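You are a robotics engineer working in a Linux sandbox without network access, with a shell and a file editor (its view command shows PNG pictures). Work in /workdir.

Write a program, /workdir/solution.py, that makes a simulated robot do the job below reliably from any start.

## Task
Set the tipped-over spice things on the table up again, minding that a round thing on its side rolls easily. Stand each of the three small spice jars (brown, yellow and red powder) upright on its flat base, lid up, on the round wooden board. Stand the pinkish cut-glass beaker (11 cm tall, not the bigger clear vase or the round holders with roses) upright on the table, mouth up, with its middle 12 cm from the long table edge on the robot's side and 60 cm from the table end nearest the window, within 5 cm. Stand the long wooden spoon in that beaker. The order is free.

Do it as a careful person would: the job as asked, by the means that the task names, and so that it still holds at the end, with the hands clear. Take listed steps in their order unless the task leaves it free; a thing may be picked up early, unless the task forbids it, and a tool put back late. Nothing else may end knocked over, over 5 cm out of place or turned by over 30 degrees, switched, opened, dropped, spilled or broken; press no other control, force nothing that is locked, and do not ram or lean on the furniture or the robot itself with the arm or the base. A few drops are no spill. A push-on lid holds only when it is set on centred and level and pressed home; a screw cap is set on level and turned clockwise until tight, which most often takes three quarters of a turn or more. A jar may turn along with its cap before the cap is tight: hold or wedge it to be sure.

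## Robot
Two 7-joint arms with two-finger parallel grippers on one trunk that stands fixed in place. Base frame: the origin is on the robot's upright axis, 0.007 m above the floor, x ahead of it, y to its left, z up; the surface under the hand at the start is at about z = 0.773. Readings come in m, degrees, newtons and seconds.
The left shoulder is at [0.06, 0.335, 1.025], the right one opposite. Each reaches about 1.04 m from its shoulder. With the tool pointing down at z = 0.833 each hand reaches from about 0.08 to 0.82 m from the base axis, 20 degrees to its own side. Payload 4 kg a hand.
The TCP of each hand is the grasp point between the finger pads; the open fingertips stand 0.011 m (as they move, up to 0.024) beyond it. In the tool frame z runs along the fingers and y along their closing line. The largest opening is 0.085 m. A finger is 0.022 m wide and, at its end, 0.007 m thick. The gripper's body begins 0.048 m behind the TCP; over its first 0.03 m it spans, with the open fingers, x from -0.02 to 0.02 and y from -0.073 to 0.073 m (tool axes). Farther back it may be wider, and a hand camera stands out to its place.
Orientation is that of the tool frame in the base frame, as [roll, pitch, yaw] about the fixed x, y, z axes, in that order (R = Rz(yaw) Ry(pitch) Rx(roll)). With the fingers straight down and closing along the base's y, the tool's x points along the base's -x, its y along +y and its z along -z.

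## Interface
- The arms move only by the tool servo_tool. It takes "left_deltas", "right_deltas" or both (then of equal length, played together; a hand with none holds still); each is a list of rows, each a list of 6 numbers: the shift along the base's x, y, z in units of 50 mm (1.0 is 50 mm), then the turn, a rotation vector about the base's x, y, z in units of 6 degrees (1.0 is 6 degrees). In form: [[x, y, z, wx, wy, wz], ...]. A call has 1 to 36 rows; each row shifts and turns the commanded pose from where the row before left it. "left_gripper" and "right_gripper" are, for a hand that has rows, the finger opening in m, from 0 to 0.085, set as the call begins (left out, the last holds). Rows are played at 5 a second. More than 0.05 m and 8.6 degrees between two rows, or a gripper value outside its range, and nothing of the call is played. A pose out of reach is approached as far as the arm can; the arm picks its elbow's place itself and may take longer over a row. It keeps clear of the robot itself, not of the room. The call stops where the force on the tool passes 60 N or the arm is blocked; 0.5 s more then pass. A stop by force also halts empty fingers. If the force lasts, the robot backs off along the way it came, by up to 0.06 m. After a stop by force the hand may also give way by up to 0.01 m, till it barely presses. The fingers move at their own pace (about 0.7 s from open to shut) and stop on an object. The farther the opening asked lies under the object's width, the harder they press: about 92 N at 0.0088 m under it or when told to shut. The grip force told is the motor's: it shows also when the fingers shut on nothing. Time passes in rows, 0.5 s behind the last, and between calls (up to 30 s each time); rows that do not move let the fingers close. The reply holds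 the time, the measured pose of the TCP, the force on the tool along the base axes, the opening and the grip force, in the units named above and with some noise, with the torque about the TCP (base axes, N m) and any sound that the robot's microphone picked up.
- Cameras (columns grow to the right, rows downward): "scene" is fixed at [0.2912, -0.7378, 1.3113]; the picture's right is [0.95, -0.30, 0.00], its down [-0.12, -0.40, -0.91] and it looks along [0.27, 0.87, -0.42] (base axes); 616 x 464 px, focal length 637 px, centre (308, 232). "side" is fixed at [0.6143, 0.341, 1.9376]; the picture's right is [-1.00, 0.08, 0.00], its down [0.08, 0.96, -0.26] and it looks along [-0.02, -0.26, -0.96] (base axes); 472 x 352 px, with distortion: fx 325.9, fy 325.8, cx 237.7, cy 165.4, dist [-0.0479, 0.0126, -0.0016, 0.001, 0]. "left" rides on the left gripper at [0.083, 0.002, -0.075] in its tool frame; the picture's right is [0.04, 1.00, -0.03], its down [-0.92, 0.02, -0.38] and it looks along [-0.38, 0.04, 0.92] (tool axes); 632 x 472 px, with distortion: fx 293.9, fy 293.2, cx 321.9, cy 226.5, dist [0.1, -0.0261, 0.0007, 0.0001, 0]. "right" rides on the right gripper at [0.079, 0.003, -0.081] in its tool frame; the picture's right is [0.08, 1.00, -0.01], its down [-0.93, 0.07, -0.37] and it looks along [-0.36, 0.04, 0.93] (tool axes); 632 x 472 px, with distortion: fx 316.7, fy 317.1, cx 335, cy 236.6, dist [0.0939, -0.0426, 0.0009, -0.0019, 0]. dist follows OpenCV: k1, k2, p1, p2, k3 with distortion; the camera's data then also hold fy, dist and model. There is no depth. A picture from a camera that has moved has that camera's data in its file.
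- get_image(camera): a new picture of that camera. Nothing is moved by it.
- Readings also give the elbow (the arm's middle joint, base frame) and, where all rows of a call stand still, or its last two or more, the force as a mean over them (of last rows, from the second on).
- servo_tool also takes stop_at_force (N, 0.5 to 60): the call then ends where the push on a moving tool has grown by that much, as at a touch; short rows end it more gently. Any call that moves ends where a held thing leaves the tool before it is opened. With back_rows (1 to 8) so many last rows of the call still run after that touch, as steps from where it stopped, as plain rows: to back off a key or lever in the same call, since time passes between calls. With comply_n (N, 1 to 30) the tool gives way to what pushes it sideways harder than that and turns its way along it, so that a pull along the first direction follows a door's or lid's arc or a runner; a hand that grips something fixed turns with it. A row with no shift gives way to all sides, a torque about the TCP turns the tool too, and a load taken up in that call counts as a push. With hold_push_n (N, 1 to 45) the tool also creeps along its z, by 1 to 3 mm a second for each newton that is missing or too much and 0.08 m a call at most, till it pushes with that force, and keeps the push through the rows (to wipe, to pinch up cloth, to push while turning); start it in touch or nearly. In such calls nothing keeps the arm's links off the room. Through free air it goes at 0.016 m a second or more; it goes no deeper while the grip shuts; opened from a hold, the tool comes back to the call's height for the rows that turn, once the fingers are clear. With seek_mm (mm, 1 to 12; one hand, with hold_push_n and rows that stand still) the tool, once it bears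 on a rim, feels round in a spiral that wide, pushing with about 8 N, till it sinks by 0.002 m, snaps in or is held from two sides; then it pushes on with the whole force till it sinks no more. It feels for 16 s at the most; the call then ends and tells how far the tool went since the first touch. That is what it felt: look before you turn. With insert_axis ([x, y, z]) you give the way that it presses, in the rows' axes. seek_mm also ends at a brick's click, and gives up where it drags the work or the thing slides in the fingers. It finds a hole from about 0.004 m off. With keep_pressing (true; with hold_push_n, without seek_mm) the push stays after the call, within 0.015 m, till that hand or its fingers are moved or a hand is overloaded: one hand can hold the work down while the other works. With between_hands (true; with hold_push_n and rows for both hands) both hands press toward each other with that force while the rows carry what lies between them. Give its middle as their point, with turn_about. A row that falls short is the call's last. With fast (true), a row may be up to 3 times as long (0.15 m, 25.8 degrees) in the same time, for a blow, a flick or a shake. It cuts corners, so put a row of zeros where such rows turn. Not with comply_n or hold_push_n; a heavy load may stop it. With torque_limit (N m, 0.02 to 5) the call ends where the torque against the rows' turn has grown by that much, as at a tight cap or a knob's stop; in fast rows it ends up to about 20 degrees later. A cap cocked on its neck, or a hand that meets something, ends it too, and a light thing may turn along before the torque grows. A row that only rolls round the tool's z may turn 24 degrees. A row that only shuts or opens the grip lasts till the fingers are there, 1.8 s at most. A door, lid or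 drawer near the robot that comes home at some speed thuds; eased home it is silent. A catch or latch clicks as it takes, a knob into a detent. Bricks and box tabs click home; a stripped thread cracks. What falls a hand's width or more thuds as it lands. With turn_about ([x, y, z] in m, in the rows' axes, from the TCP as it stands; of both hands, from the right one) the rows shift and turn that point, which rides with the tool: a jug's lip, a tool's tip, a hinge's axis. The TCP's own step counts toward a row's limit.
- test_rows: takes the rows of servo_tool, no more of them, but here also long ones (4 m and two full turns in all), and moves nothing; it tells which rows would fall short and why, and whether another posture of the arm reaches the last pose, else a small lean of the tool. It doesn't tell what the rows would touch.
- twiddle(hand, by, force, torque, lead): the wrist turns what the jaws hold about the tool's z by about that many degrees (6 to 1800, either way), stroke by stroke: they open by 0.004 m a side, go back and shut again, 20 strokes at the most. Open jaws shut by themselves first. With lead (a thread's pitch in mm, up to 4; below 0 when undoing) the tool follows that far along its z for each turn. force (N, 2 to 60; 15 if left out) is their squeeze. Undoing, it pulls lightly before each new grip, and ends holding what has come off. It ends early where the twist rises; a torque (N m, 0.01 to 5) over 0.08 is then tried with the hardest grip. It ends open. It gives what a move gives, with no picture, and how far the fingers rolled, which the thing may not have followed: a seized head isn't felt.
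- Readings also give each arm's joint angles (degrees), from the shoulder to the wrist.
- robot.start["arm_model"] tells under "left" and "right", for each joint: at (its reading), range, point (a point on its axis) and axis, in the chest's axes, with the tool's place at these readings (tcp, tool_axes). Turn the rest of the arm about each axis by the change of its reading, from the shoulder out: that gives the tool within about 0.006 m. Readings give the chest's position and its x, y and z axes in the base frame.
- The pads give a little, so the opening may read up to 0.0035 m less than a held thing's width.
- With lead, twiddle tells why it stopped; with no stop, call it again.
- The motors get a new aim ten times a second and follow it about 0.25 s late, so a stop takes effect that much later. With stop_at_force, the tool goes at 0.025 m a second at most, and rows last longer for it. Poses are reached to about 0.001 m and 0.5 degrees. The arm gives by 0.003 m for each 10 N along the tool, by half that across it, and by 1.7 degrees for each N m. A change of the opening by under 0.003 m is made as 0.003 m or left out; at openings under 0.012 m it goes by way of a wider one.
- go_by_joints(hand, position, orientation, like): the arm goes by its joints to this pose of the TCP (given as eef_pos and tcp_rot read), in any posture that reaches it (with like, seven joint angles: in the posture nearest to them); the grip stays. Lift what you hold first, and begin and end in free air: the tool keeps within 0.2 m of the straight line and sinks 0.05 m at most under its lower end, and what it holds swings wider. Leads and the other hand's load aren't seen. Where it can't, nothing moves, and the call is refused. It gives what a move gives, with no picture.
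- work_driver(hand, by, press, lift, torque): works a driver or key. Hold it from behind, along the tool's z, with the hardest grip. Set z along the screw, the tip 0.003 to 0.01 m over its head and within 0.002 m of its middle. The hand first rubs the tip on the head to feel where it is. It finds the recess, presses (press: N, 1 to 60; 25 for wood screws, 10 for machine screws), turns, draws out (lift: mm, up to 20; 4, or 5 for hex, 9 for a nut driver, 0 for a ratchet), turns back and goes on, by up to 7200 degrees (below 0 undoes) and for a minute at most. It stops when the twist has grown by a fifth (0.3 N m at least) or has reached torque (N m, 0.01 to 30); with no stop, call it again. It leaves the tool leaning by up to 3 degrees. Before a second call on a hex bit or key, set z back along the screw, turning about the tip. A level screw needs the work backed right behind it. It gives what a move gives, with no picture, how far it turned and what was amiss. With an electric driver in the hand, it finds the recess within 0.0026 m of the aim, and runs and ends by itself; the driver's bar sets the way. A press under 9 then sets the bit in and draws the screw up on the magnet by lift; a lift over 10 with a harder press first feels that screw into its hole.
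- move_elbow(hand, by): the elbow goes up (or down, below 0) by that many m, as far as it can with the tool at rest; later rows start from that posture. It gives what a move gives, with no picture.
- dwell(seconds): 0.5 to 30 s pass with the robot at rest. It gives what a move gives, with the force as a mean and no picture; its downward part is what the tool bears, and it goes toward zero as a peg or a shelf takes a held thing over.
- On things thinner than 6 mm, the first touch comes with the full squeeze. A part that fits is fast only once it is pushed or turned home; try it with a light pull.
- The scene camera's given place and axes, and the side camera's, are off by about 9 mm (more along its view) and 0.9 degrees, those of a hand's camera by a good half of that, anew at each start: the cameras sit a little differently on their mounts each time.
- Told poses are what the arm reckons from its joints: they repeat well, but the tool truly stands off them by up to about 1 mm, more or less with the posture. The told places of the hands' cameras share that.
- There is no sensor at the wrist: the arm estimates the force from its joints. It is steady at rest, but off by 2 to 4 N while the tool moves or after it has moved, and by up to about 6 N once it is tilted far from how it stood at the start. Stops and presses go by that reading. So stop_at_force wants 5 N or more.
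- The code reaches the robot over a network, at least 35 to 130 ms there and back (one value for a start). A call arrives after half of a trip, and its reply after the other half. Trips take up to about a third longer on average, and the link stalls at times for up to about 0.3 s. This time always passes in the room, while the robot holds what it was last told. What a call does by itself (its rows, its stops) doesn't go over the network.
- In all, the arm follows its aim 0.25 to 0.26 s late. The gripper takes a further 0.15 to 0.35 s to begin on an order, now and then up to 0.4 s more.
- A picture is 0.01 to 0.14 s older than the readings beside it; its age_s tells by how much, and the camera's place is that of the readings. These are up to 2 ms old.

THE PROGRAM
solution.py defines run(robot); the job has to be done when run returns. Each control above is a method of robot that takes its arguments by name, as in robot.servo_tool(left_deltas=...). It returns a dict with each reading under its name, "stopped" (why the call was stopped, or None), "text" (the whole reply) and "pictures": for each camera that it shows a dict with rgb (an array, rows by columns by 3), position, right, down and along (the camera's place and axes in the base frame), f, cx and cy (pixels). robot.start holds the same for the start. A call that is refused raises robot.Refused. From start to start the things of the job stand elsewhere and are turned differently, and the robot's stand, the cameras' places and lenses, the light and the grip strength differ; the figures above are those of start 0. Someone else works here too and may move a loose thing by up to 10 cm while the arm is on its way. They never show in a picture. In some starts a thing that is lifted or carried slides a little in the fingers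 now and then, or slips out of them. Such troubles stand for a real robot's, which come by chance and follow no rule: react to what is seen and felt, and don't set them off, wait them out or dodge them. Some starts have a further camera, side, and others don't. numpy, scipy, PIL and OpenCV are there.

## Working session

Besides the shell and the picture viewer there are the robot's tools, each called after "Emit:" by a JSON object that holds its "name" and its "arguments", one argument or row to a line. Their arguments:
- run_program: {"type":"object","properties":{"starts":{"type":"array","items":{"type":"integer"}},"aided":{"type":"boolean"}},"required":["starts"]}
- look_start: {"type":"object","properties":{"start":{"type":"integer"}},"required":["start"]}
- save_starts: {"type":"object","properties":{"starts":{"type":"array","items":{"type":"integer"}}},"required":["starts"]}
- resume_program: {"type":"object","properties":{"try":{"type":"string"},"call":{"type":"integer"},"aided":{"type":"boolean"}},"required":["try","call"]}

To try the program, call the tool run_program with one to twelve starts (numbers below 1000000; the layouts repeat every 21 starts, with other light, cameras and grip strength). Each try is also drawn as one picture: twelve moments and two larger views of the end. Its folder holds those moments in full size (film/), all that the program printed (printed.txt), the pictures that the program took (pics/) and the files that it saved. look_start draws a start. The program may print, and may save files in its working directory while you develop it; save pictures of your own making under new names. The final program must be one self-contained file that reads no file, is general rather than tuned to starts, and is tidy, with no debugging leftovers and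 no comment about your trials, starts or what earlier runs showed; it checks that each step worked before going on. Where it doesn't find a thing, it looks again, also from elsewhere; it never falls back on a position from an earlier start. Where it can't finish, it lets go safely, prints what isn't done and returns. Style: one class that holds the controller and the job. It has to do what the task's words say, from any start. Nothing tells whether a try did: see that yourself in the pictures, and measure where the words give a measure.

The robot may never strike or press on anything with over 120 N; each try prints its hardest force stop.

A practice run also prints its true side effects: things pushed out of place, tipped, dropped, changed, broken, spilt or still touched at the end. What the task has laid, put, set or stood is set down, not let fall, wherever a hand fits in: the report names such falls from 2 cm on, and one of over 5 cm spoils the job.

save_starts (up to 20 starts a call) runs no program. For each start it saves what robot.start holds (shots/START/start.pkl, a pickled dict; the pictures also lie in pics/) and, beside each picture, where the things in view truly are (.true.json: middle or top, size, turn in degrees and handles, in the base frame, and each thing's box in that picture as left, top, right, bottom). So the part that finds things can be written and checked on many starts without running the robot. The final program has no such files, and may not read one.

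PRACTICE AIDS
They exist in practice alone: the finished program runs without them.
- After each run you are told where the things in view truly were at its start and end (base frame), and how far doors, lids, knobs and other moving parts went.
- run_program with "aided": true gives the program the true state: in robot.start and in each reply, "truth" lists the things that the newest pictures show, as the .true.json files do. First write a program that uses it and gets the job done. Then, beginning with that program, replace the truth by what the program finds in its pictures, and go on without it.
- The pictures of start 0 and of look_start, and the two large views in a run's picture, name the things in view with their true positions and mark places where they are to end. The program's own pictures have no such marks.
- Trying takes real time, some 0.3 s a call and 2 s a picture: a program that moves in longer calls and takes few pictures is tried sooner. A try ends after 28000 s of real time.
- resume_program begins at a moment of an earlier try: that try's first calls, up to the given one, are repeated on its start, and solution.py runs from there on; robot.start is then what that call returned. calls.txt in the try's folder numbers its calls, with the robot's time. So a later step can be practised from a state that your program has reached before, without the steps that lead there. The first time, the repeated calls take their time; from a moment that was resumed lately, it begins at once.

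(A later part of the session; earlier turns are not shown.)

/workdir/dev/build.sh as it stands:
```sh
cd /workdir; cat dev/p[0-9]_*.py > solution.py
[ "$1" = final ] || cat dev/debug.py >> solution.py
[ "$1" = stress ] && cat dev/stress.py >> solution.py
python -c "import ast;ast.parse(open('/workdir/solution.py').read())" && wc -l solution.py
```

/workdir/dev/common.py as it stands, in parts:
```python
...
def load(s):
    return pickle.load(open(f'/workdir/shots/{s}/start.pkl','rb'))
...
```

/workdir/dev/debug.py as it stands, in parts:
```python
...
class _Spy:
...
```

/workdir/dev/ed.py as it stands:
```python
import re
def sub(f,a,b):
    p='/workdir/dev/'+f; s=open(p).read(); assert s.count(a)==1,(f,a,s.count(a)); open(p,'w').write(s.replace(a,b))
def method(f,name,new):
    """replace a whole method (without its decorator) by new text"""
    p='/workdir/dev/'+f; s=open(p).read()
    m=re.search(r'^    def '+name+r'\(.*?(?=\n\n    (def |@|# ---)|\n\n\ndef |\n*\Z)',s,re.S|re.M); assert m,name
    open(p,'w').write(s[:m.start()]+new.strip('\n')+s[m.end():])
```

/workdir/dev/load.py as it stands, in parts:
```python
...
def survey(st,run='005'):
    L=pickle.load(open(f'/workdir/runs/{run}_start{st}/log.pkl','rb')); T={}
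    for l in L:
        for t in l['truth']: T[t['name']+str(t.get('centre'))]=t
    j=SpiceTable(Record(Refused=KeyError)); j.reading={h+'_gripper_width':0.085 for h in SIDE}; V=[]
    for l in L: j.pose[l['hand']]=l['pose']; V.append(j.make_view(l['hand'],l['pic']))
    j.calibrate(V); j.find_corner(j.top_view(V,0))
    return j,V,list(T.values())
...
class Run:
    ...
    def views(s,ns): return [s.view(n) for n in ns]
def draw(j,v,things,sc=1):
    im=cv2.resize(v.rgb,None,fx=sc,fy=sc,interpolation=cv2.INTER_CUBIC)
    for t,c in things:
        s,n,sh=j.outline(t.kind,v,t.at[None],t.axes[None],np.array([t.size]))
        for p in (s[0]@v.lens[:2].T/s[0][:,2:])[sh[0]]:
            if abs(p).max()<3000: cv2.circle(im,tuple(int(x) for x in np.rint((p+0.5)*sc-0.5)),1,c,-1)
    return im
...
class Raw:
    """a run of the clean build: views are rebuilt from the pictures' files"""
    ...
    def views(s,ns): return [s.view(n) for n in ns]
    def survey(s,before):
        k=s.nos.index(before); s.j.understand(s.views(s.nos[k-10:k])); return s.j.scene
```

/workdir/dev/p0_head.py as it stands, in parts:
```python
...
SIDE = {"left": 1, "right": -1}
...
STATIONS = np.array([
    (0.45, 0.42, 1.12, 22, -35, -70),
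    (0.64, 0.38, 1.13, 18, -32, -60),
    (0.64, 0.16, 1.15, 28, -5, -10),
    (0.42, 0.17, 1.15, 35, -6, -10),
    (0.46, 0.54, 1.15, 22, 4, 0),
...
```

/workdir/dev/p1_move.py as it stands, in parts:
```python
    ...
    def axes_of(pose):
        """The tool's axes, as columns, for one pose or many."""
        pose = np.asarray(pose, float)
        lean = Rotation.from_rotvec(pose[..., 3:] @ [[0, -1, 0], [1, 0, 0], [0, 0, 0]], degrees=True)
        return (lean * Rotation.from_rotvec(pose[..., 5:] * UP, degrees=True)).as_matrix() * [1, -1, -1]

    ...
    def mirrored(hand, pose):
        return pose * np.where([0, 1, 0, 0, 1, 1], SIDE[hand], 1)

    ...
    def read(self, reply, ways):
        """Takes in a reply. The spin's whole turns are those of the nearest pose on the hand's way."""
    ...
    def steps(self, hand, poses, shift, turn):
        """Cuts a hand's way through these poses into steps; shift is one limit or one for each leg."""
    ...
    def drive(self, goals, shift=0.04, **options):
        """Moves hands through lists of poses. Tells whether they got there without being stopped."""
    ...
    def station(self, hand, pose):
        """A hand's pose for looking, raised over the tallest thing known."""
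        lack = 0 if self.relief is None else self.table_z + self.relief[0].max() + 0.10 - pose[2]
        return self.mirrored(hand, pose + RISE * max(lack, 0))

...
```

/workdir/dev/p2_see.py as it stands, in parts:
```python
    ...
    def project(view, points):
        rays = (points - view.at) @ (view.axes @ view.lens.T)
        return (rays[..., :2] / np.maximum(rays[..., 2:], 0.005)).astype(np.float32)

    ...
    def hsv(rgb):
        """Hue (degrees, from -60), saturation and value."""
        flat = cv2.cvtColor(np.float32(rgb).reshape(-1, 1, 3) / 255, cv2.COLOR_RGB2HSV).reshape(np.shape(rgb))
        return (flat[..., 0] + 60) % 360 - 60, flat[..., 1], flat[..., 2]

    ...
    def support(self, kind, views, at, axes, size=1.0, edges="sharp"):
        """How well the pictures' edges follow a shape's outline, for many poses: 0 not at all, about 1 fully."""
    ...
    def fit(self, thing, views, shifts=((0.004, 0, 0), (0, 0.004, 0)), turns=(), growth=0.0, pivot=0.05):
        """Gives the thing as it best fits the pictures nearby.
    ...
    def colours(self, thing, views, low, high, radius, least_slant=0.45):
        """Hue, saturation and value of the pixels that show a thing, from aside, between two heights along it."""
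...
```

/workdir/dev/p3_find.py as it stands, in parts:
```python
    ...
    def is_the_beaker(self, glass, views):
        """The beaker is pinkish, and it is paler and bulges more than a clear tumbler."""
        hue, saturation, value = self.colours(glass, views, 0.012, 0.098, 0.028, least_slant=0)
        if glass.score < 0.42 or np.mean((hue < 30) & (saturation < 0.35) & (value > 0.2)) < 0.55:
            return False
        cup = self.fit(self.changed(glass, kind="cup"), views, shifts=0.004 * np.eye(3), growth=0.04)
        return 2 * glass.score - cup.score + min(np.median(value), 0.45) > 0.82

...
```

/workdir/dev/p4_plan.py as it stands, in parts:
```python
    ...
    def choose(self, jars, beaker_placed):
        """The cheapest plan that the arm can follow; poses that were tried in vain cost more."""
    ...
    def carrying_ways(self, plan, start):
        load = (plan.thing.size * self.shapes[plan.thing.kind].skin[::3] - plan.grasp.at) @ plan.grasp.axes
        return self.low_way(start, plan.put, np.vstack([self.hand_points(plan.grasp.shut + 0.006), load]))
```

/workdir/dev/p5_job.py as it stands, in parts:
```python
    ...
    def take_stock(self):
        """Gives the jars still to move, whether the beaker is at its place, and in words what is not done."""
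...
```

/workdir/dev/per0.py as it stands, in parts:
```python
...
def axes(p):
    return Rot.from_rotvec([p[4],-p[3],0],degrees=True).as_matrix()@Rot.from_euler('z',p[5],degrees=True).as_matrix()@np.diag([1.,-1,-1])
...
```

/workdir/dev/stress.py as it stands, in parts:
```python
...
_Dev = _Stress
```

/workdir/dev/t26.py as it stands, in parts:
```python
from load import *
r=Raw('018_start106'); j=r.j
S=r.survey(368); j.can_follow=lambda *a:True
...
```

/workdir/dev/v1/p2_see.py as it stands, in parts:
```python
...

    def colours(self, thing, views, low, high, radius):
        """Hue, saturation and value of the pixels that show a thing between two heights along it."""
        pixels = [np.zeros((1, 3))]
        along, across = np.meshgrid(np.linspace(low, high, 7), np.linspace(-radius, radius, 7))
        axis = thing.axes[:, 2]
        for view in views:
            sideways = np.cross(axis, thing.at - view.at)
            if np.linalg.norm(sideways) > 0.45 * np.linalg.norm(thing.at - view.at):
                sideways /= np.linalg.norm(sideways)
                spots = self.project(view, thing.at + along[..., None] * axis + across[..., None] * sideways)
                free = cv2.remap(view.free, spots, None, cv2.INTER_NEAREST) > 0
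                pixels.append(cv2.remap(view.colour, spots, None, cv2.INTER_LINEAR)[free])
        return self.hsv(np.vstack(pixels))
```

View /tmp/a.png

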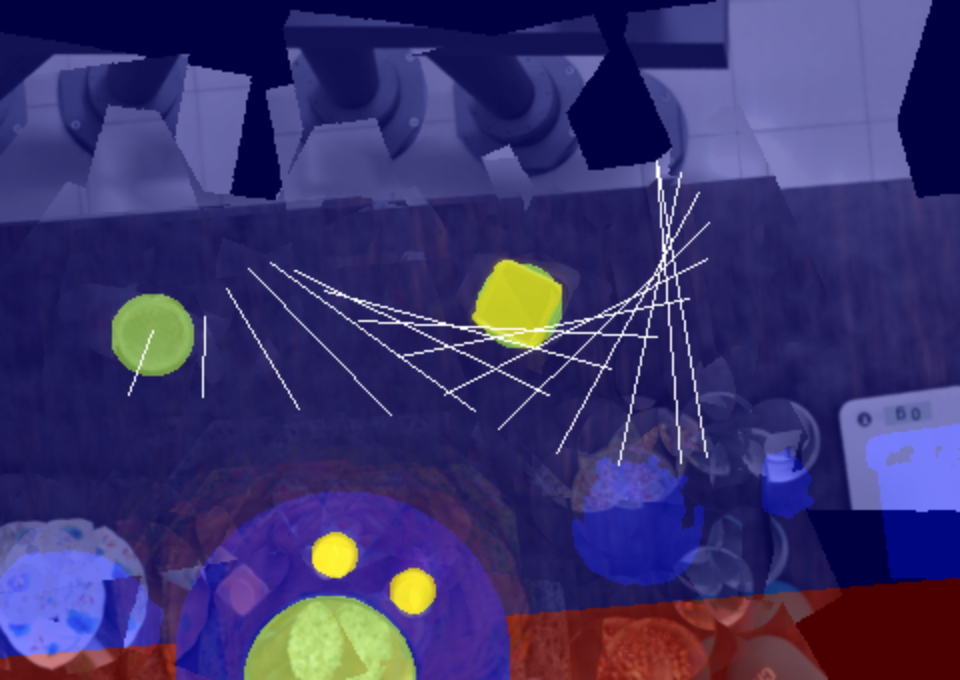

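```bash
cd /workdir/dev; cat > t27.py <<'E'
from load import *
r=Raw('018_start106'); j=r.j; j.can_follow=lambda *a:True
for n in (332,368):
    S=r.survey(n); print([(t.kind,t.at,round(t.score,2)) for t in S.things])
    for h in SIDE: j.pose[h]=j.station(h,STATIONS[0])
    jars,placed,_=j.take_stock(); p=j.choose(jars,placed); print(p.cost,p.grasp.at,p.take,p.put); j.doubt+=1
W=j.carrying_ways(p,p.take)[0]
for w in W:
    A=j.axes_of(w)@p.grasp.axes.T; f=w[:3]-A@p.grasp.at; P=f+np.linspace(0,0.3,31)[:,None]*A[:,2]
    d=np.linalg.norm(P[:,:2]-[0.523,0.277],axis=1); k=d.argmin(); print(w,f,P[-1],'tin',d[k].round(3),P[k,2].round(3))
k=r.nos.index(368); V=r.views(r.nos[k-10:k])
t=j.fit(Record(kind='jar',at=np.array([0.81,0.001,0.804]),axes=np.eye(3),size=1.0),V,shifts=0.003*np.eye(3)); print(t.at,t.score)
for v in V: print(v.hand,[np.percentile(x,[10,50,90]) for x in j.colours(t,[v],0.09,0.099,0.015,0)])
print(j.white)
E
python t27.py
```

```text
[('jar', array([0.774, 0.094, 0.804]), np.float64(0.88)), ('jar', array([0.81 , 0.172, 0.803]), np.float64(0.69)), ('beaker', array([ 0.554, -0.088,  0.779]), np.float64(0.64)), ('spoon', array([0.642, 0.478, 0.785]), np.float64(0.98)), ('bowl', array([0.905, 0.088, 0.798]), np.float64(0.65)), ('cup', array([0.525, 0.278, 0.788]), np.float64(0.54))]
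1.7968756446021512 [0.02  0.    0.172] [ 0.473  0.447  0.806  7.876  1.405 10.113] [   0.569   -0.094    0.963   64.839  -23.599 -200.   ]
[('jar', array([0.774, 0.094, 0.804]), np.float64(0.9)), ('jar', array([0.81 , 0.172, 0.803]), np.float64(0.7)), ('beaker', array([ 0.554, -0.088,  0.779]), np.float64(0.64)), ('spoon', array([0.677, 0.467, 0.785]), np.float64(0.99)), ('bowl', array([0.9  , 0.086, 0.806]), np.float64(0.61)), ('cup', array([0.525, 0.279, 0.785]), np.float64(0.54))]
2.145345721986103 [0.02  0.    0.173] [0.506 0.438 0.806 7.886 1.346 9.684] [  0.562  -0.103   0.963  34.5   -59.756 120.   ]
[0.506 0.438 0.829 7.886 1.346 9.684] [0.677 0.467 0.809] [0.381 0.416 0.809] tin 0.161 0.809
[0.508 0.418 0.849 7.886 1.346 9.684] [0.679 0.448 0.829] [0.383 0.397 0.829] tin 0.142 0.829
[ 0.51   0.399  0.894  8.52  -0.109 12.31 ] [0.679 0.435 0.875] [0.386 0.372 0.873] tin 0.121 0.874
[ 0.512  0.38   0.92   9.576 -2.534 16.688] [0.679 0.427 0.901] [0.391 0.342 0.899] tin 0.1 0.899
[ 0.514  0.36   0.962 10.632 -4.958 21.066] [0.677 0.418 0.943] [0.396 0.313 0.941] tin 0.079 0.942
[ 0.516  0.341  0.964 11.688 -7.383 25.443] [0.675 0.409 0.942] [0.402 0.285 0.945] tin 0.057 0.944
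[ 0.518  0.322  0.964 12.744 -9.808 29.821] [0.672 0.4   0.939] [0.409 0.256 0.948] tin 0.037 0.945
[  0.52    0.303   0.965  13.8   -12.232  34.199] [0.668 0.39  0.937] [0.416 0.229 0.953] tin 0.017 0.946
[  0.522   0.283   0.968  14.856 -14.657  38.576] [0.664 0.378 0.934] [0.423 0.202 0.961] tin 0.005 0.949
[  0.524   0.264   0.971  15.912 -17.082  42.954] [0.659 0.366 0.93 ] [0.431 0.176 0.968] tin 0.019 0.95
[  0.526   0.245   0.971  16.969 -19.506  47.331] [0.654 0.353 0.923] [0.439 0.151 0.975] tin 0.035 0.949
[  0.528   0.225   0.971  18.025 -21.931  51.709] [0.649 0.338 0.915] [0.447 0.126 0.982] tin 0.049 0.944
[  0.53    0.206   0.971  19.081 -24.356  56.087] [0.643 0.322 0.906] [0.456 0.103 0.989] tin 0.062 0.939
[  0.532   0.187   0.971  20.137 -26.78   60.464] [0.637 0.305 0.897] [0.464 0.081 0.997] tin 0.073 0.93
[  0.534   0.168   0.971  21.193 -29.205  64.842] [0.63  0.287 0.887] [0.473 0.06  1.005] tin 0.083 0.915
[  0.536   0.148   0.971  22.249 -31.63   69.22 ] [0.624 0.266 0.877] [0.482 0.04  1.014] tin 0.091 0.9
[  0.538   0.129   0.971  23.305 -34.054  73.597] [0.617 0.245 0.867] [0.491 0.021 1.023] tin 0.098 0.878
[  0.54    0.11    0.971  24.361 -36.479  77.975] [0.611 0.222 0.857] [0.5   0.004 1.031] tin 0.103 0.857
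[  0.542   0.09    0.971  25.417 -38.904  82.352] [0.604 0.197 0.848] [ 0.509 -0.013  1.04 ] tin 0.113 0.848
[  0.544   0.071   0.971  26.474 -41.328  86.73 ] [0.597 0.172 0.839] [ 0.518 -0.028  1.048] tin 0.129 0.839
[  0.546   0.052   0.971  27.53  -43.753  91.108] [0.591 0.145 0.83 ] [ 0.527 -0.043  1.056] tin 0.149 0.83
[  0.548   0.032   0.971  28.586 -46.178  95.485] [0.584 0.116 0.822] [ 0.536 -0.056  1.063] tin 0.172 0.822
[  0.55    0.013   0.971  29.642 -48.602  99.863] [0.578 0.087 0.815] [ 0.545 -0.069  1.07 ] tin 0.198 0.815
[  0.552  -0.006   0.971  30.698 -51.027 104.241] [0.571 0.057 0.809] [ 0.554 -0.08   1.076] tin 0.226 0.809
[  0.554  -0.025   1.013  31.754 -53.452 108.618] [0.565 0.025 0.847] [ 0.562 -0.091  1.123] tin 0.255 0.847
[  0.556  -0.045   1.081  32.81  -55.876 112.996] [ 0.559 -0.007  0.911] [ 0.57  -0.102  1.195] tin 0.286 0.911
[  0.558  -0.064   1.089  33.866 -58.301 117.373] [ 0.553 -0.039  0.916] [ 0.579 -0.112  1.206] tin 0.318 0.916
[  0.56   -0.083   1.089  34.5   -59.756 120.   ] [ 0.551 -0.067  0.915] [ 0.584 -0.125  1.208] tin 0.345 0.915
[  0.562  -0.103   1.089  34.5   -59.756 120.   ] [ 0.553 -0.086  0.915] [ 0.586 -0.144  1.208] tin 0.364 0.915
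[0.809 0.001 0.804] 0.8342679712451275
left [array([0., 0., 0.]), array([0., 0., 0.]), array([0., 0., 0.])]
right [array([0., 0., 0.]), array([0., 0., 0.]), array([0., 0., 0.])]
left [array([0., 0., 0.]), array([0., 0., 0.]), array([0., 0., 0.])]
right [array([0., 0., 0.]), array([0., 0., 0.]), array([0., 0., 0.])]
left [array([24.069, 24.6  , 25.331]), array([0.639, 0.667, 0.681]), array([0.871, 0.89 , 0.925])]
right [array([23.13 , 23.787, 26.132]), array([0.608, 0.66 , 0.667]), array([0.988, 1.   , 1.   ])]
left [array([0., 0., 0.]), array([0., 0., 0.]), array([0., 0., 0.])]
right [array([0., 0., 0.]), array([0., 0., 0.]), array([0., 0., 0.])]
left [array([0., 0., 0.]), array([0., 0., 0.]), array([0., 0., 0.])]
right [array([0., 0., 0.]), array([0., 0., 0.]), array([0., 0., 0.])]
{'left': array([0.971, 0.98 , 1.052]), 'right': array([0.941, 0.977, 1.095])}
```

```bash
cd /workdir && python - <<'E'
import sys; sys.path.insert(0,'dev')
from ed import *
method('p2_see.py','colours','''
    def colours(self, thing, views, low, high, radius):
        """Hue, saturation and value of the pixels that show a thing between two heights, unless from its foot."""
        pixels = [np.zeros((1, 3))]
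        along, across = np.meshgrid(np.linspace(low, high, 7), np.linspace(-radius, radius, 7))
        axis = thing.axes[:, 2]
        for view in views:
            sight = thing.at - view.at
            if axis @ sight < 0.89 * np.linalg.norm(sight):
                sideways = np.cross(axis, sight) / np.linalg.norm(np.cross(axis, sight))
                spots = self.project(view, thing.at + along[..., None] * axis + across[..., None] * sideways)
                free = cv2.remap(view.free, spots, None, cv2.INTER_NEAREST) > 0
                pixels.append(cv2.remap(view.colour, spots, None, cv2.INTER_LINEAR)[free])
        return self.hsv(np.vstack(pixels))
''')
sub('p3_find.py',', least_slant=0)',')')
E
cd dev; cat > t28.py <<'E'
from load import *
r=Raw('018_start106'); j=r.j; ims=[]
for n in (395,412,418,425):
    V=[r.view(n+1),r.view(n,0.0115)]; pose=j.pose['left']; T=j.axes_of(pose); best=None
    H=[]
    for sl in np.arange(-30,70,2):
        s=np.radians(sl); f=-np.array([np.cos(s),0,np.sin(s)])
        for c in ([0,1,0],[0,-1,0]):
            G=np.column_stack([np.cross(c,f),c,f])
            if G[2,0]>0: continue
            A=T@G.T
            for roll in range(0,180,20):
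                B=A@Rotation.from_euler('z',roll,degrees=True).as_matrix()
                for o in np.arange(0,0.03,0.004):
                    for h in np.arange(0.14,0.24,0.005): H.append((pose[:3]-A@[o,0,h],B,(sl,roll,o,h)))
    at=np.array([h[0] for h in H]); ax=np.array([h[1] for h in H]); sc=sum(j.support('spoon',[v],at,ax,1.02,'soft') for v in V); k=sc.argmax()
    t=Record(kind='spoon',at=at[k],axes=ax[k],size=1.02); print(n,np.array(H[k][2]),sc[k],t.at)
    ims.append(np.vstack([draw(j,v,[(t,(0,255,0))])[:300,150:500] for v in V]))
cv2.imwrite('/tmp/a.png',np.hstack(ims)[...,::-1])
E
python t28.py
```

```text
395 [ 20.    100.      0.028   0.155] 0.7322343487284333 [0.61  0.15  0.842]
412 [52.    60.     0.028  0.15 ] 0.5881212708135651 [ 0.626 -0.112  0.907]
418 [ 66.    100.      0.012   0.19 ] 0.48366229019198215 [ 0.647 -0.168  0.956]
425 [ 64.    100.      0.012   0.195] 0.4577872321858951 [ 0.649 -0.186  0.997]
```

View /tmp/a.png

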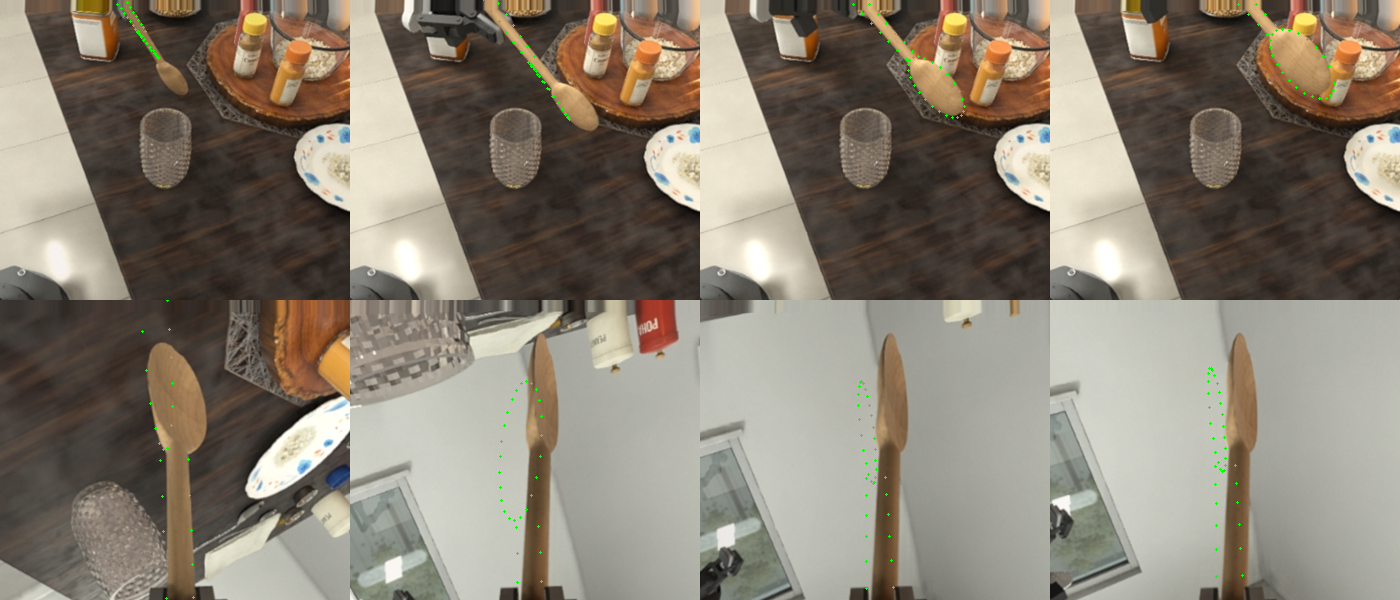

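```bash
cd /workdir/dev; sed -i 's/^for w in W:/pickle.dump((W,p.grasp),open("\/tmp\/W.pkl","wb")); sys.exit()\nfor w in W:/' t27.py; python t27.py | grep -c jar; cd ..; sh dev/build.sh; python - <<'E' >> solution.py
import pickle
W,g=pickle.load(open('/tmp/W.pkl','rb'))
print('W=np.array(%r)'%W.round(4).tolist()); print('G=np.array(%r)'%(g.at@g.axes).tolist())
print('''
def run(robot):
    j = _Dev(_Spy(robot)); start = robot.start; hand='left'
    j.read(start, {h: j.mirrored(h, np.array([[0, 0, 0, 0, 0, 0.]])) for h in SIDE})
    def tell():
        r=robot.get_image(camera='left'); t=[t for t in r['truth'] if t['name']=='wooden spoon']
        p=j.pose[hand]
        if t: t=t[0]; print(r['t'],p[:3],np.int32(1000*(t['centre']-p[:3])@j.axes_of(p)),{k:v for k,v in t.items() if k in('tilt','yaw','turned')},r['left_gripper_width'],r['left_grasp_force'],np.round(r['left_wrist_force']))
    tell()
    way = j.steps(hand, W, 0.01, 8)
    feet = way[:, :3] - j.axes_of(way) @ G
    legs = np.cumsum(np.linalg.norm(np.diff(feet, axis=0), axis=1)) // 0.022
    ends = np.r_[np.flatnonzero(np.diff(legs)) + 1, len(way) - 1]
    for first, last in list(zip(np.r_[0, ends] + 1, ends))[:24]:
        j.drive({hand: way[first:last + 1]}); tell()
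''')
E
```

```text
2
1239 solution.py
```

Emit:
{"name": "resume_program", "arguments": {
  "try": "018_start106",
  "call": 327,
  "aided": true
}}

```text
start 106: the program crashed; ended at 607 s after 1 calls; force stops 0; side effects: wooden spoon is still touched; picture: runs/019_start106/film.png
truly, at the start (base frame, m): cumin jar middle [0.565, 0.051, 0.802], turned -71.0 degrees; round wooden board middle [0.877, 0.102, 0.793], turned -85.0 degrees; turmeric jar middle [0.668, -0.093, 0.802], turned -44.0 degrees; paprika jar middle [0.706, 0.177, 0.832], turned 96.0 degrees; cut glass beaker middle [0.715, -0.192, 0.835], turned -82.0 degrees; table front strip top [0.549, 0.059, 0.781], turned -85.0 degrees; wooden spoon middle [0.494, 0.451, 0.788], turned 10.0 degrees; lid middle [0.523, 0.277, 0.888], turned 65.0 degrees; masala tin middle [0.523, 0.277, 0.837], turned 65.0 degrees; lid middle [0.523, 0.037, 0.802], turned -71.0 degrees; lid middle [0.706, 0.177, 0.877], turned 96.0 degrees
truly, at the end (base frame, m): cumin jar middle [0.775, 0.093, 0.855], turned -1.0 degrees; round wooden board middle [0.877, 0.102, 0.793], turned -85.0 degrees; turmeric jar middle [0.81, 0.001, 0.855], turned 86.0 degrees; paprika jar middle [0.81, 0.171, 0.855], turned 125.0 degrees; cut glass beaker middle [0.554, -0.088, 0.835], turned -21.0 degrees; table front strip top [0.549, 0.059, 0.781], turned -85.0 degrees; wooden spoon middle [0.528, 0.441, 0.788], turned 9.0 degrees; masala tin middle [0.523, 0.277, 0.837], turned 65.0 degrees; lid middle [0.523, 0.277, 0.888], turned 65.0 degrees; steel snack bowl middle [0.691, 0.539, 0.801], turned -128.0 degrees; saucer of chana dal middle [0.729, 0.392, 0.792], turned -116.0 degrees; kitchen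 scale tare button middle [0.672, 0.647, 0.8], slid to -0.0 (shut 0.0, open 0.002); steel snack bowl middle [0.834, 0.531, 0.801], turned -59.0 degrees; kitchen scale middle [0.75, 0.713, 0.79], turned -82.0 degrees; lid middle [0.81, 0.171, 0.899], turned 125.0 degrees; saucer of fried peanuts middle [0.948, 0.425, 0.795], turned -124.0 degrees
truly, parts that move: kitchen scale tare button slides from 0 (shut) to 2 (open) mm: -0 at the start, -0 to -0 on the way, -0 at the end
Traceback (most recent call last):
  File "solution.py", line 1250, in run
    tell()
    ~~~~^^
  File "solution.py", line 1249, in tell
    if t: t=t[0]; print(r['t'],p[:3],np.int32(1000*(t['centre']-p[:3])@j.axes_of(p)),{k:v for k,v in t.items() if k in('tilt','yaw','turned')},r['left_gripper_width'],r['left_grasp_force'],np.round(r['left_wrist_force']))
                        ~^^^^^
KeyError: 't'
```

```bash
cd /workdir; cat $(ls -d runs/*_start106 | tail -1)/printed.txt
```

```text
Traceback (most recent call last):
  File "solution.py", line 1250, in run
    tell()
    ~~~~^^
  File "solution.py", line 1249, in tell
    if t: t=t[0]; print(r['t'],p[:3],np.int32(1000*(t['centre']-p[:3])@j.axes_of(p)),{k:v for k,v in t.items() if k in('tilt','yaw','turned')},r['left_gripper_width'],r['left_grasp_force'],np.round(r['left_wrist_force']))
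                        ~^^^^^
KeyError: 't'
```

```bash
cd /workdir && cat dev/build.sh && cat dev/p0_head.py dev/p1_move.py
```

```text
cd /workdir; cat dev/p[0-9]_*.py > solution.py
[ "$1" = final ] || cat dev/debug.py >> solution.py
[ "$1" = stress ] && cat dev/stress.py >> solution.py
python -c "import ast;ast.parse(open('/workdir/solution.py').read())" && wc -l solution.py
"""Stands the spice jars on the board, the beaker at its place and the spoon in the beaker.

The job runs in rounds. Each round looks the table over with both hand cameras, finds the
things by their outlines, and moves one thing that is not yet as it should be. The next
round's look is the check of that step.

A hand's pose is (x, y, z, lean_x, lean_y, spin) in metres and degrees: the fingers lean from
straight down toward the base's x and y, and the spin counts whole turns of the wrist.
A thing's frame has its origin in its foot (the spoon's: the tip of its bowl) and z along it.
"""
import itertools
from contextlib import suppress
from types import SimpleNamespace as Record

import cv2
import numpy as np
from scipy import ndimage
from scipy.optimize import least_squares
from scipy.spatial.transform import Rotation

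# The task's measures for the beaker.
FROM_EDGE, FROM_END, WELL_PLACED = 0.12, 0.60, 0.03
MOST_ROUNDS, MOST_DOUBT = 24, 7

# The robot.
SIDE = {"left": 1, "right": -1}
SHOULDER = np.array([0.06, 0.335, 1.025])
UPPER_ARM, FOREARM, WRIST_TO_TCP = 0.42, 0.314, 0.31
WIDE = 0.085
UP = np.array([0.0, 0.0, 1.0])
RISE = np.array([0.0, 0.0, 1.0, 0.0, 0.0, 0.0])
STAND_OFF = 0.085
CARRY_HEIGHT = 0.023
TOUCH = 8.0

# The hand behind its fingers, as boxes in the tool's frame: knuckles, body, camera, its bracket, wrist.
HAND_BOXES = (((-0.020, 0.020), (-0.066, 0.066), (-0.095, -0.042)),
              ((-0.052, 0.040), (-0.040, 0.040), (-0.150, -0.080)),
              ((0.060, 0.107), (-0.018, 0.018), (-0.118, -0.073)),
              ((0.035, 0.082), (-0.046, 0.046), (-0.172, -0.138)),
              ((-0.047, 0.047), (-0.047, 0.047), (-0.340, -0.150)))

# Poses from which the left hand looks at the table; the right one mirrors them.
# A hand rests at the first, with its joints at about these angles.
STATIONS = np.array([
    (0.45, 0.42, 1.12, 22, -35, -70),
    (0.64, 0.38, 1.13, 18, -32, -60),
    (0.64, 0.16, 1.15, 28, -5, -10),
    (0.42, 0.17, 1.15, 35, -6, -10),
    (0.46, 0.54, 1.15, 22, 4, 0),
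])
REST_POSTURE = [-43.0, 11.0, 0.0, 95.0, -40.0, 85.0, 121.0]

# The map of the table: rows along x, columns along y; obstacles are kept grown by each of the margins.
CELL = 0.002
MAP_ORIGIN = np.array([0.22, -1.0])
MAP_SHAPE = (440, 900)
MARGINS = (0.0, 0.004, 0.008, 0.014, 0.024)
TIGHTNESS = (10.0, 3.0, 1.2, 0.5, 0.3)
EDGE_UNIT = np.float32(4096)

# Nominal shapes: sides as lines of (height, radius), rims as (height, radius, way of facing),
# and a flat oval as (height of its middle, half length, half width).
SHAPES = {
    "jar": dict(sides=[[(0.004, 0.0218), (0.070, 0.0218)], [(0.086, 0.0198), (0.102, 0.0198)]],
                rims=[(0.103, 0.019, 1), (0.001, 0.020, -1)]),
    "beaker": dict(sides=[[(0.003, 0.0327), (0.018, 0.0373), (0.036, 0.0394), (0.056, 0.0404),
                           (0.072, 0.0399), (0.092, 0.0378), (0.108, 0.0353)]],
                   rims=[(0.1105, 0.0348, 1), (0.002, 0.0317, -1)]),
    "spoon": dict(sides=[[(0.088, 0.0052), (0.292, 0.0063)]], oval=(0.042, 0.042, 0.024)),
    "handle": dict(sides=[[(0.125, 0.0054), (0.285, 0.0063)]]),
    "cup": dict(sides=[[(0.050, 0.0365), (0.092, 0.039)]], rims=[(0.094, 0.039, 1)]),
    "bowl": dict(rims=[(0.085, 0.087, 1)]),
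    "board": dict(rims=[(0.023, 0.160, 1)]),
}
RADIUS = {"jar": 0.0215, "beaker": 0.040, "spoon": 0.006, "board": 0.160}
LID_MIDDLE = 0.094
BEAKER_HEIGHT, BEAKER_FLOOR = 0.111, 0.010
BOARD_HEIGHT = 0.024
SPOON_LEAN = 13

# Where the jars best stand, in degrees round the board from its front toward the robot's left.
JAR_ANGLES = (-42, 6, 54)

# How things are taken, the best of each first: heights along the thing, slants of the fingers toward its
# foot and openings for the approach; for a lying thing also how far the fingertips pass its axis (in radii)
# and the hand's rolls round that axis.
GRIPS = {
    "jar": Record(heights=(0.066,), slants=(45, 35, 55, 25, 70, 15), openings=(0.066, 0.054),
                  depths=(0.85,), rolls=(0,)),
    "hemmed-in jar": Record(heights=(0.05, 0.066, 0.03, 0.014), slants=(0, 30, -30), openings=(0.051,),
                            depths=(0.85, 0.3), rolls=(0, 8, -8, 15, -15, 22, -22)),
    "beaker": Record(heights=(0.101,), slants=(65, 55, 75, 45), openings=(WIDE,), depths=(1,), rolls=(0,)),
    "lying beaker": Record(heights=(0.087,), slants=(45, 35, 55), openings=(WIDE,), depths=(1,), rolls=(0,)),
    "spoon": Record(heights=(0.17, 0.20, 0.23), slants=(8, 0, 18), openings=(0.036,), depths=(0.85,), rolls=(0,)),
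}
SHUT = {"jar": 0.036, "beaker": 0.067, "spoon": 0.0}


class SpiceTable:
    """The controller and the job. A step that goes wrong raises RuntimeError; the next round looks anew."""

    def __init__(self, robot):
        self.robot = robot
        self.troubles = (RuntimeError, ValueError, IndexError, robot.Refused)
        self.random = np.random.default_rng(0)
        self.shapes = {kind: self.make_shape(**shape) for kind, shape in SHAPES.items()}
        self.cells = MAP_ORIGIN + CELL * np.moveaxis(np.indices(MAP_SHAPE), 0, -1)
        self.seat = {hand: np.zeros(6) for hand in SIDE}
        self.white = {hand: np.ones(3, np.float32) for hand in SIDE}
        self.pose = {}
        self.reading = None
        self.table_z = self.table_axes = self.corner = None
        self.scene = self.relief = None
        self.held_width = 0.0
        self.doubt = 0
        self.tried = []

    # ------------------------------------------------------------------ moving

    @staticmethod
    def axes_of(pose):
        """The tool's axes, as columns, for one pose or many."""
        pose = np.asarray(pose, float)
        lean = Rotation.from_rotvec(pose[..., 3:] @ [[0, -1, 0], [1, 0, 0], [0, 0, 0]], degrees=True)
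        return (lean * Rotation.from_rotvec(pose[..., 5:] * UP, degrees=True)).as_matrix() * [1, -1, -1]

    def pose_of(self, at, axes, spin=0.0):
        """The pose, or poses, with this TCP and these axes, within half a turn of the given spin."""
        fingers = axes[..., 2]
        aside = np.linalg.norm(fingers[..., :2], axis=-1, keepdims=True) + 1e-12
        pose = np.zeros(fingers.shape[:-1] + (6,))
        pose[..., :3] = at
        pose[..., 3:5] = fingers[..., :2] / aside * np.degrees(np.arctan2(aside, -fingers[..., 2:]))
        x = np.einsum("...ij,...i->...j", self.axes_of(pose), axes[..., 0])
        pose[..., 5] = spin + (np.degrees(np.arctan2(-x[..., 1], x[..., 0])) - spin + 180) % 360 - 180
        return pose

    def backed(self, pose, by):
        """A pose drawn back along its fingers."""
        return np.concatenate([pose[..., :3] - by * self.axes_of(pose)[..., 2], pose[..., 3:]], -1)

    @staticmethod
    def mirrored(hand, pose):
        return pose * np.where([0, 1, 0, 0, 1, 1], SIDE[hand], 1)

    @staticmethod
    def finger_reach(opening):
        """How far the fingertips stand beyond the TCP."""
        return np.interp(opening, (0.01, 0.03, 0.045, 0.06, 0.075, WIDE), (0.024, 0.0232, 0.0217, 0.019, 0.015, 0.011))

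    def read(self, reply, ways):
        """Takes in a reply. The spin's whole turns are those of the nearest pose on the hand's way."""
        self.reading = reply
        for hand, way in ways.items():
            at = np.array(reply[hand + "_eef_pos"])
            axes = Rotation.from_euler("xyz", reply[hand + "_tcp_rot"], degrees=True).as_matrix()
            off = np.linalg.norm(way[:, :3] - at, axis=1) + np.linalg.norm(self.axes_of(way) - axes, axis=(1, 2))
            self.pose[hand] = self.pose_of(at, axes, way[off.argmin(), 5])

    def steps(self, hand, poses, shift, turn):
        """Cuts a hand's way through these poses into steps; shift is one limit or one for each leg."""
        way = [self.pose[hand]]
        for pose, most in zip(poses, np.broadcast_to(shift, len(poses))):
            change = pose - way[-1]
            count = max(np.linalg.norm(change[:3]) / most, (np.hypot(*change[3:5]) + abs(change[5])) / turn)
            way += list(np.linspace(way[-1], pose, int(count) + 2)[1:])
        return np.array(way)

    def rows(self, way):
        axes = Rotation.from_matrix(self.axes_of(way))
        turns = (axes[1:] * axes[:-1].inv()).as_rotvec(degrees=True)
        return np.hstack([np.diff(way[:, :3], axis=0) / 0.05, turns / 6]).tolist()

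    def drive(self, goals, shift=0.04, **options):
        """Moves hands through lists of poses. Tells whether they got there without being stopped."""
        ways = {hand: self.steps(hand, poses, shift, 8) for hand, poses in goals.items()}
        count = max(len(way) for way in ways.values()) + 2
        for first in range(0, count - 1, 36):
            part = {hand: np.pad(way, ((0, count - len(way)), (0, 0)), "edge")[first:first + 37]
                    for hand, way in ways.items()}
            reply = self.robot.servo_tool(**{hand + "_deltas": self.rows(way) for hand, way in part.items()},
                                          **options)
            self.read(reply, part)
            if any("out of reach" in name for name in reply):
                raise RuntimeError("the arm fell short of a pose")
            if reply["stopped"]:
                return False
        return True

    def move(self, goals, **options):
        if not self.drive(goals, **options):
            raise RuntimeError(f"the arm was stopped: {self.reading['stopped']}")

    def set_fingers(self, hand, opening):
        reply = self.robot.servo_tool(**{hand + "_deltas": [[0] * 6] * 5, hand + "_gripper": float(opening)})
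        self.read(reply, {hand: self.pose[hand][None]})

    def holds(self, hand):
        return self.reading[hand + "_grasp_force"] > 5 and self.reading[hand + "_gripper_width"] > 0.005

    def holds_firmly(self, hand):
        """A load that has slid to the pads' ends shows in a smaller opening."""
        return self.holds(hand) and self.reading[hand + "_gripper_width"] > self.held_width - 0.0013

    def can_follow(self, hand, poses):
        try:
            reply = self.robot.test_rows(**{hand + "_deltas": self.rows(self.steps(hand, poses, 0.5, 40))})
        except self.robot.Refused:
            return False
        return "every row is in reach" in reply

    def station(self, hand, pose):
        """A hand's pose for looking, raised over the tallest thing known."""
        lack = 0 if self.relief is None else self.table_z + self.relief[0].max() + 0.10 - pose[2]
        return self.mirrored(hand, pose + RISE * max(lack, 0))

    def watch(self, hand, point):
        """Turns a resting hand so that its camera shows that point."""
        x, y, z = point - self.pose[hand][:3] - 0.1 * UP
        heading, lean = np.arctan2(y, x), np.degrees(np.arctan2(np.hypot(x, y), -z))
        pose = np.r_[self.pose[hand][:3], lean * np.cos(heading), lean * np.sin(heading), np.degrees(heading)]
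        if self.can_follow(hand, [pose]):
            self.move({hand: [pose]})

    def free_elbow(self, hand):
        """Raises an elbow; if the arm has come up against the trunk, the hand first goes a little ahead."""
        with suppress(*self.troubles):
            if "robot's body" in self.reading["text"]:
                self.move({hand: [self.pose[hand] + (0.035, 0, 0.025, 0, 0, 0)]}, stop_at_force=TOUCH)
            self.read(self.robot.move_elbow(hand=hand, by=0.2), {hand: self.pose[hand][None]})

    def rest(self):
        """Brings the empty hands, the lower one first, up and to their resting places in the usual posture."""
        for hand in sorted(SIDE, key=lambda hand: self.pose[hand][2]):
            home = self.station(hand, STATIONS[0])
            turn = Rotation.from_matrix(self.axes_of(home)).as_euler("xyz", degrees=True)
            x, y, z, *lean, spin = self.pose[hand]
            aloft = np.r_[min(x, 0.62), y, max(z, home[2]), np.multiply(lean, 40 / max(np.hypot(*lean), 40)), spin]
            for stop in (aloft, aloft, home):
                try:
                    self.move({hand: self.overhead(self.pose[hand], stop) if self.scene else [stop]})
                except RuntimeError:
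                    self.free_elbow(hand)
                with suppress(self.robot.Refused):
                    if self.pose[hand][2] > home[2] - 0.08:
                        reply = self.robot.go_by_joints(hand=hand, position=home[:3].tolist(),
                                                        orientation=turn.tolist(), like=REST_POSTURE)
                        self.read(reply, {hand: home[None]})
                        break
            if np.linalg.norm(self.pose[hand][:3] - home[:3]) > 0.05:
                raise RuntimeError(f"the {hand} arm did not get to its resting place")
```

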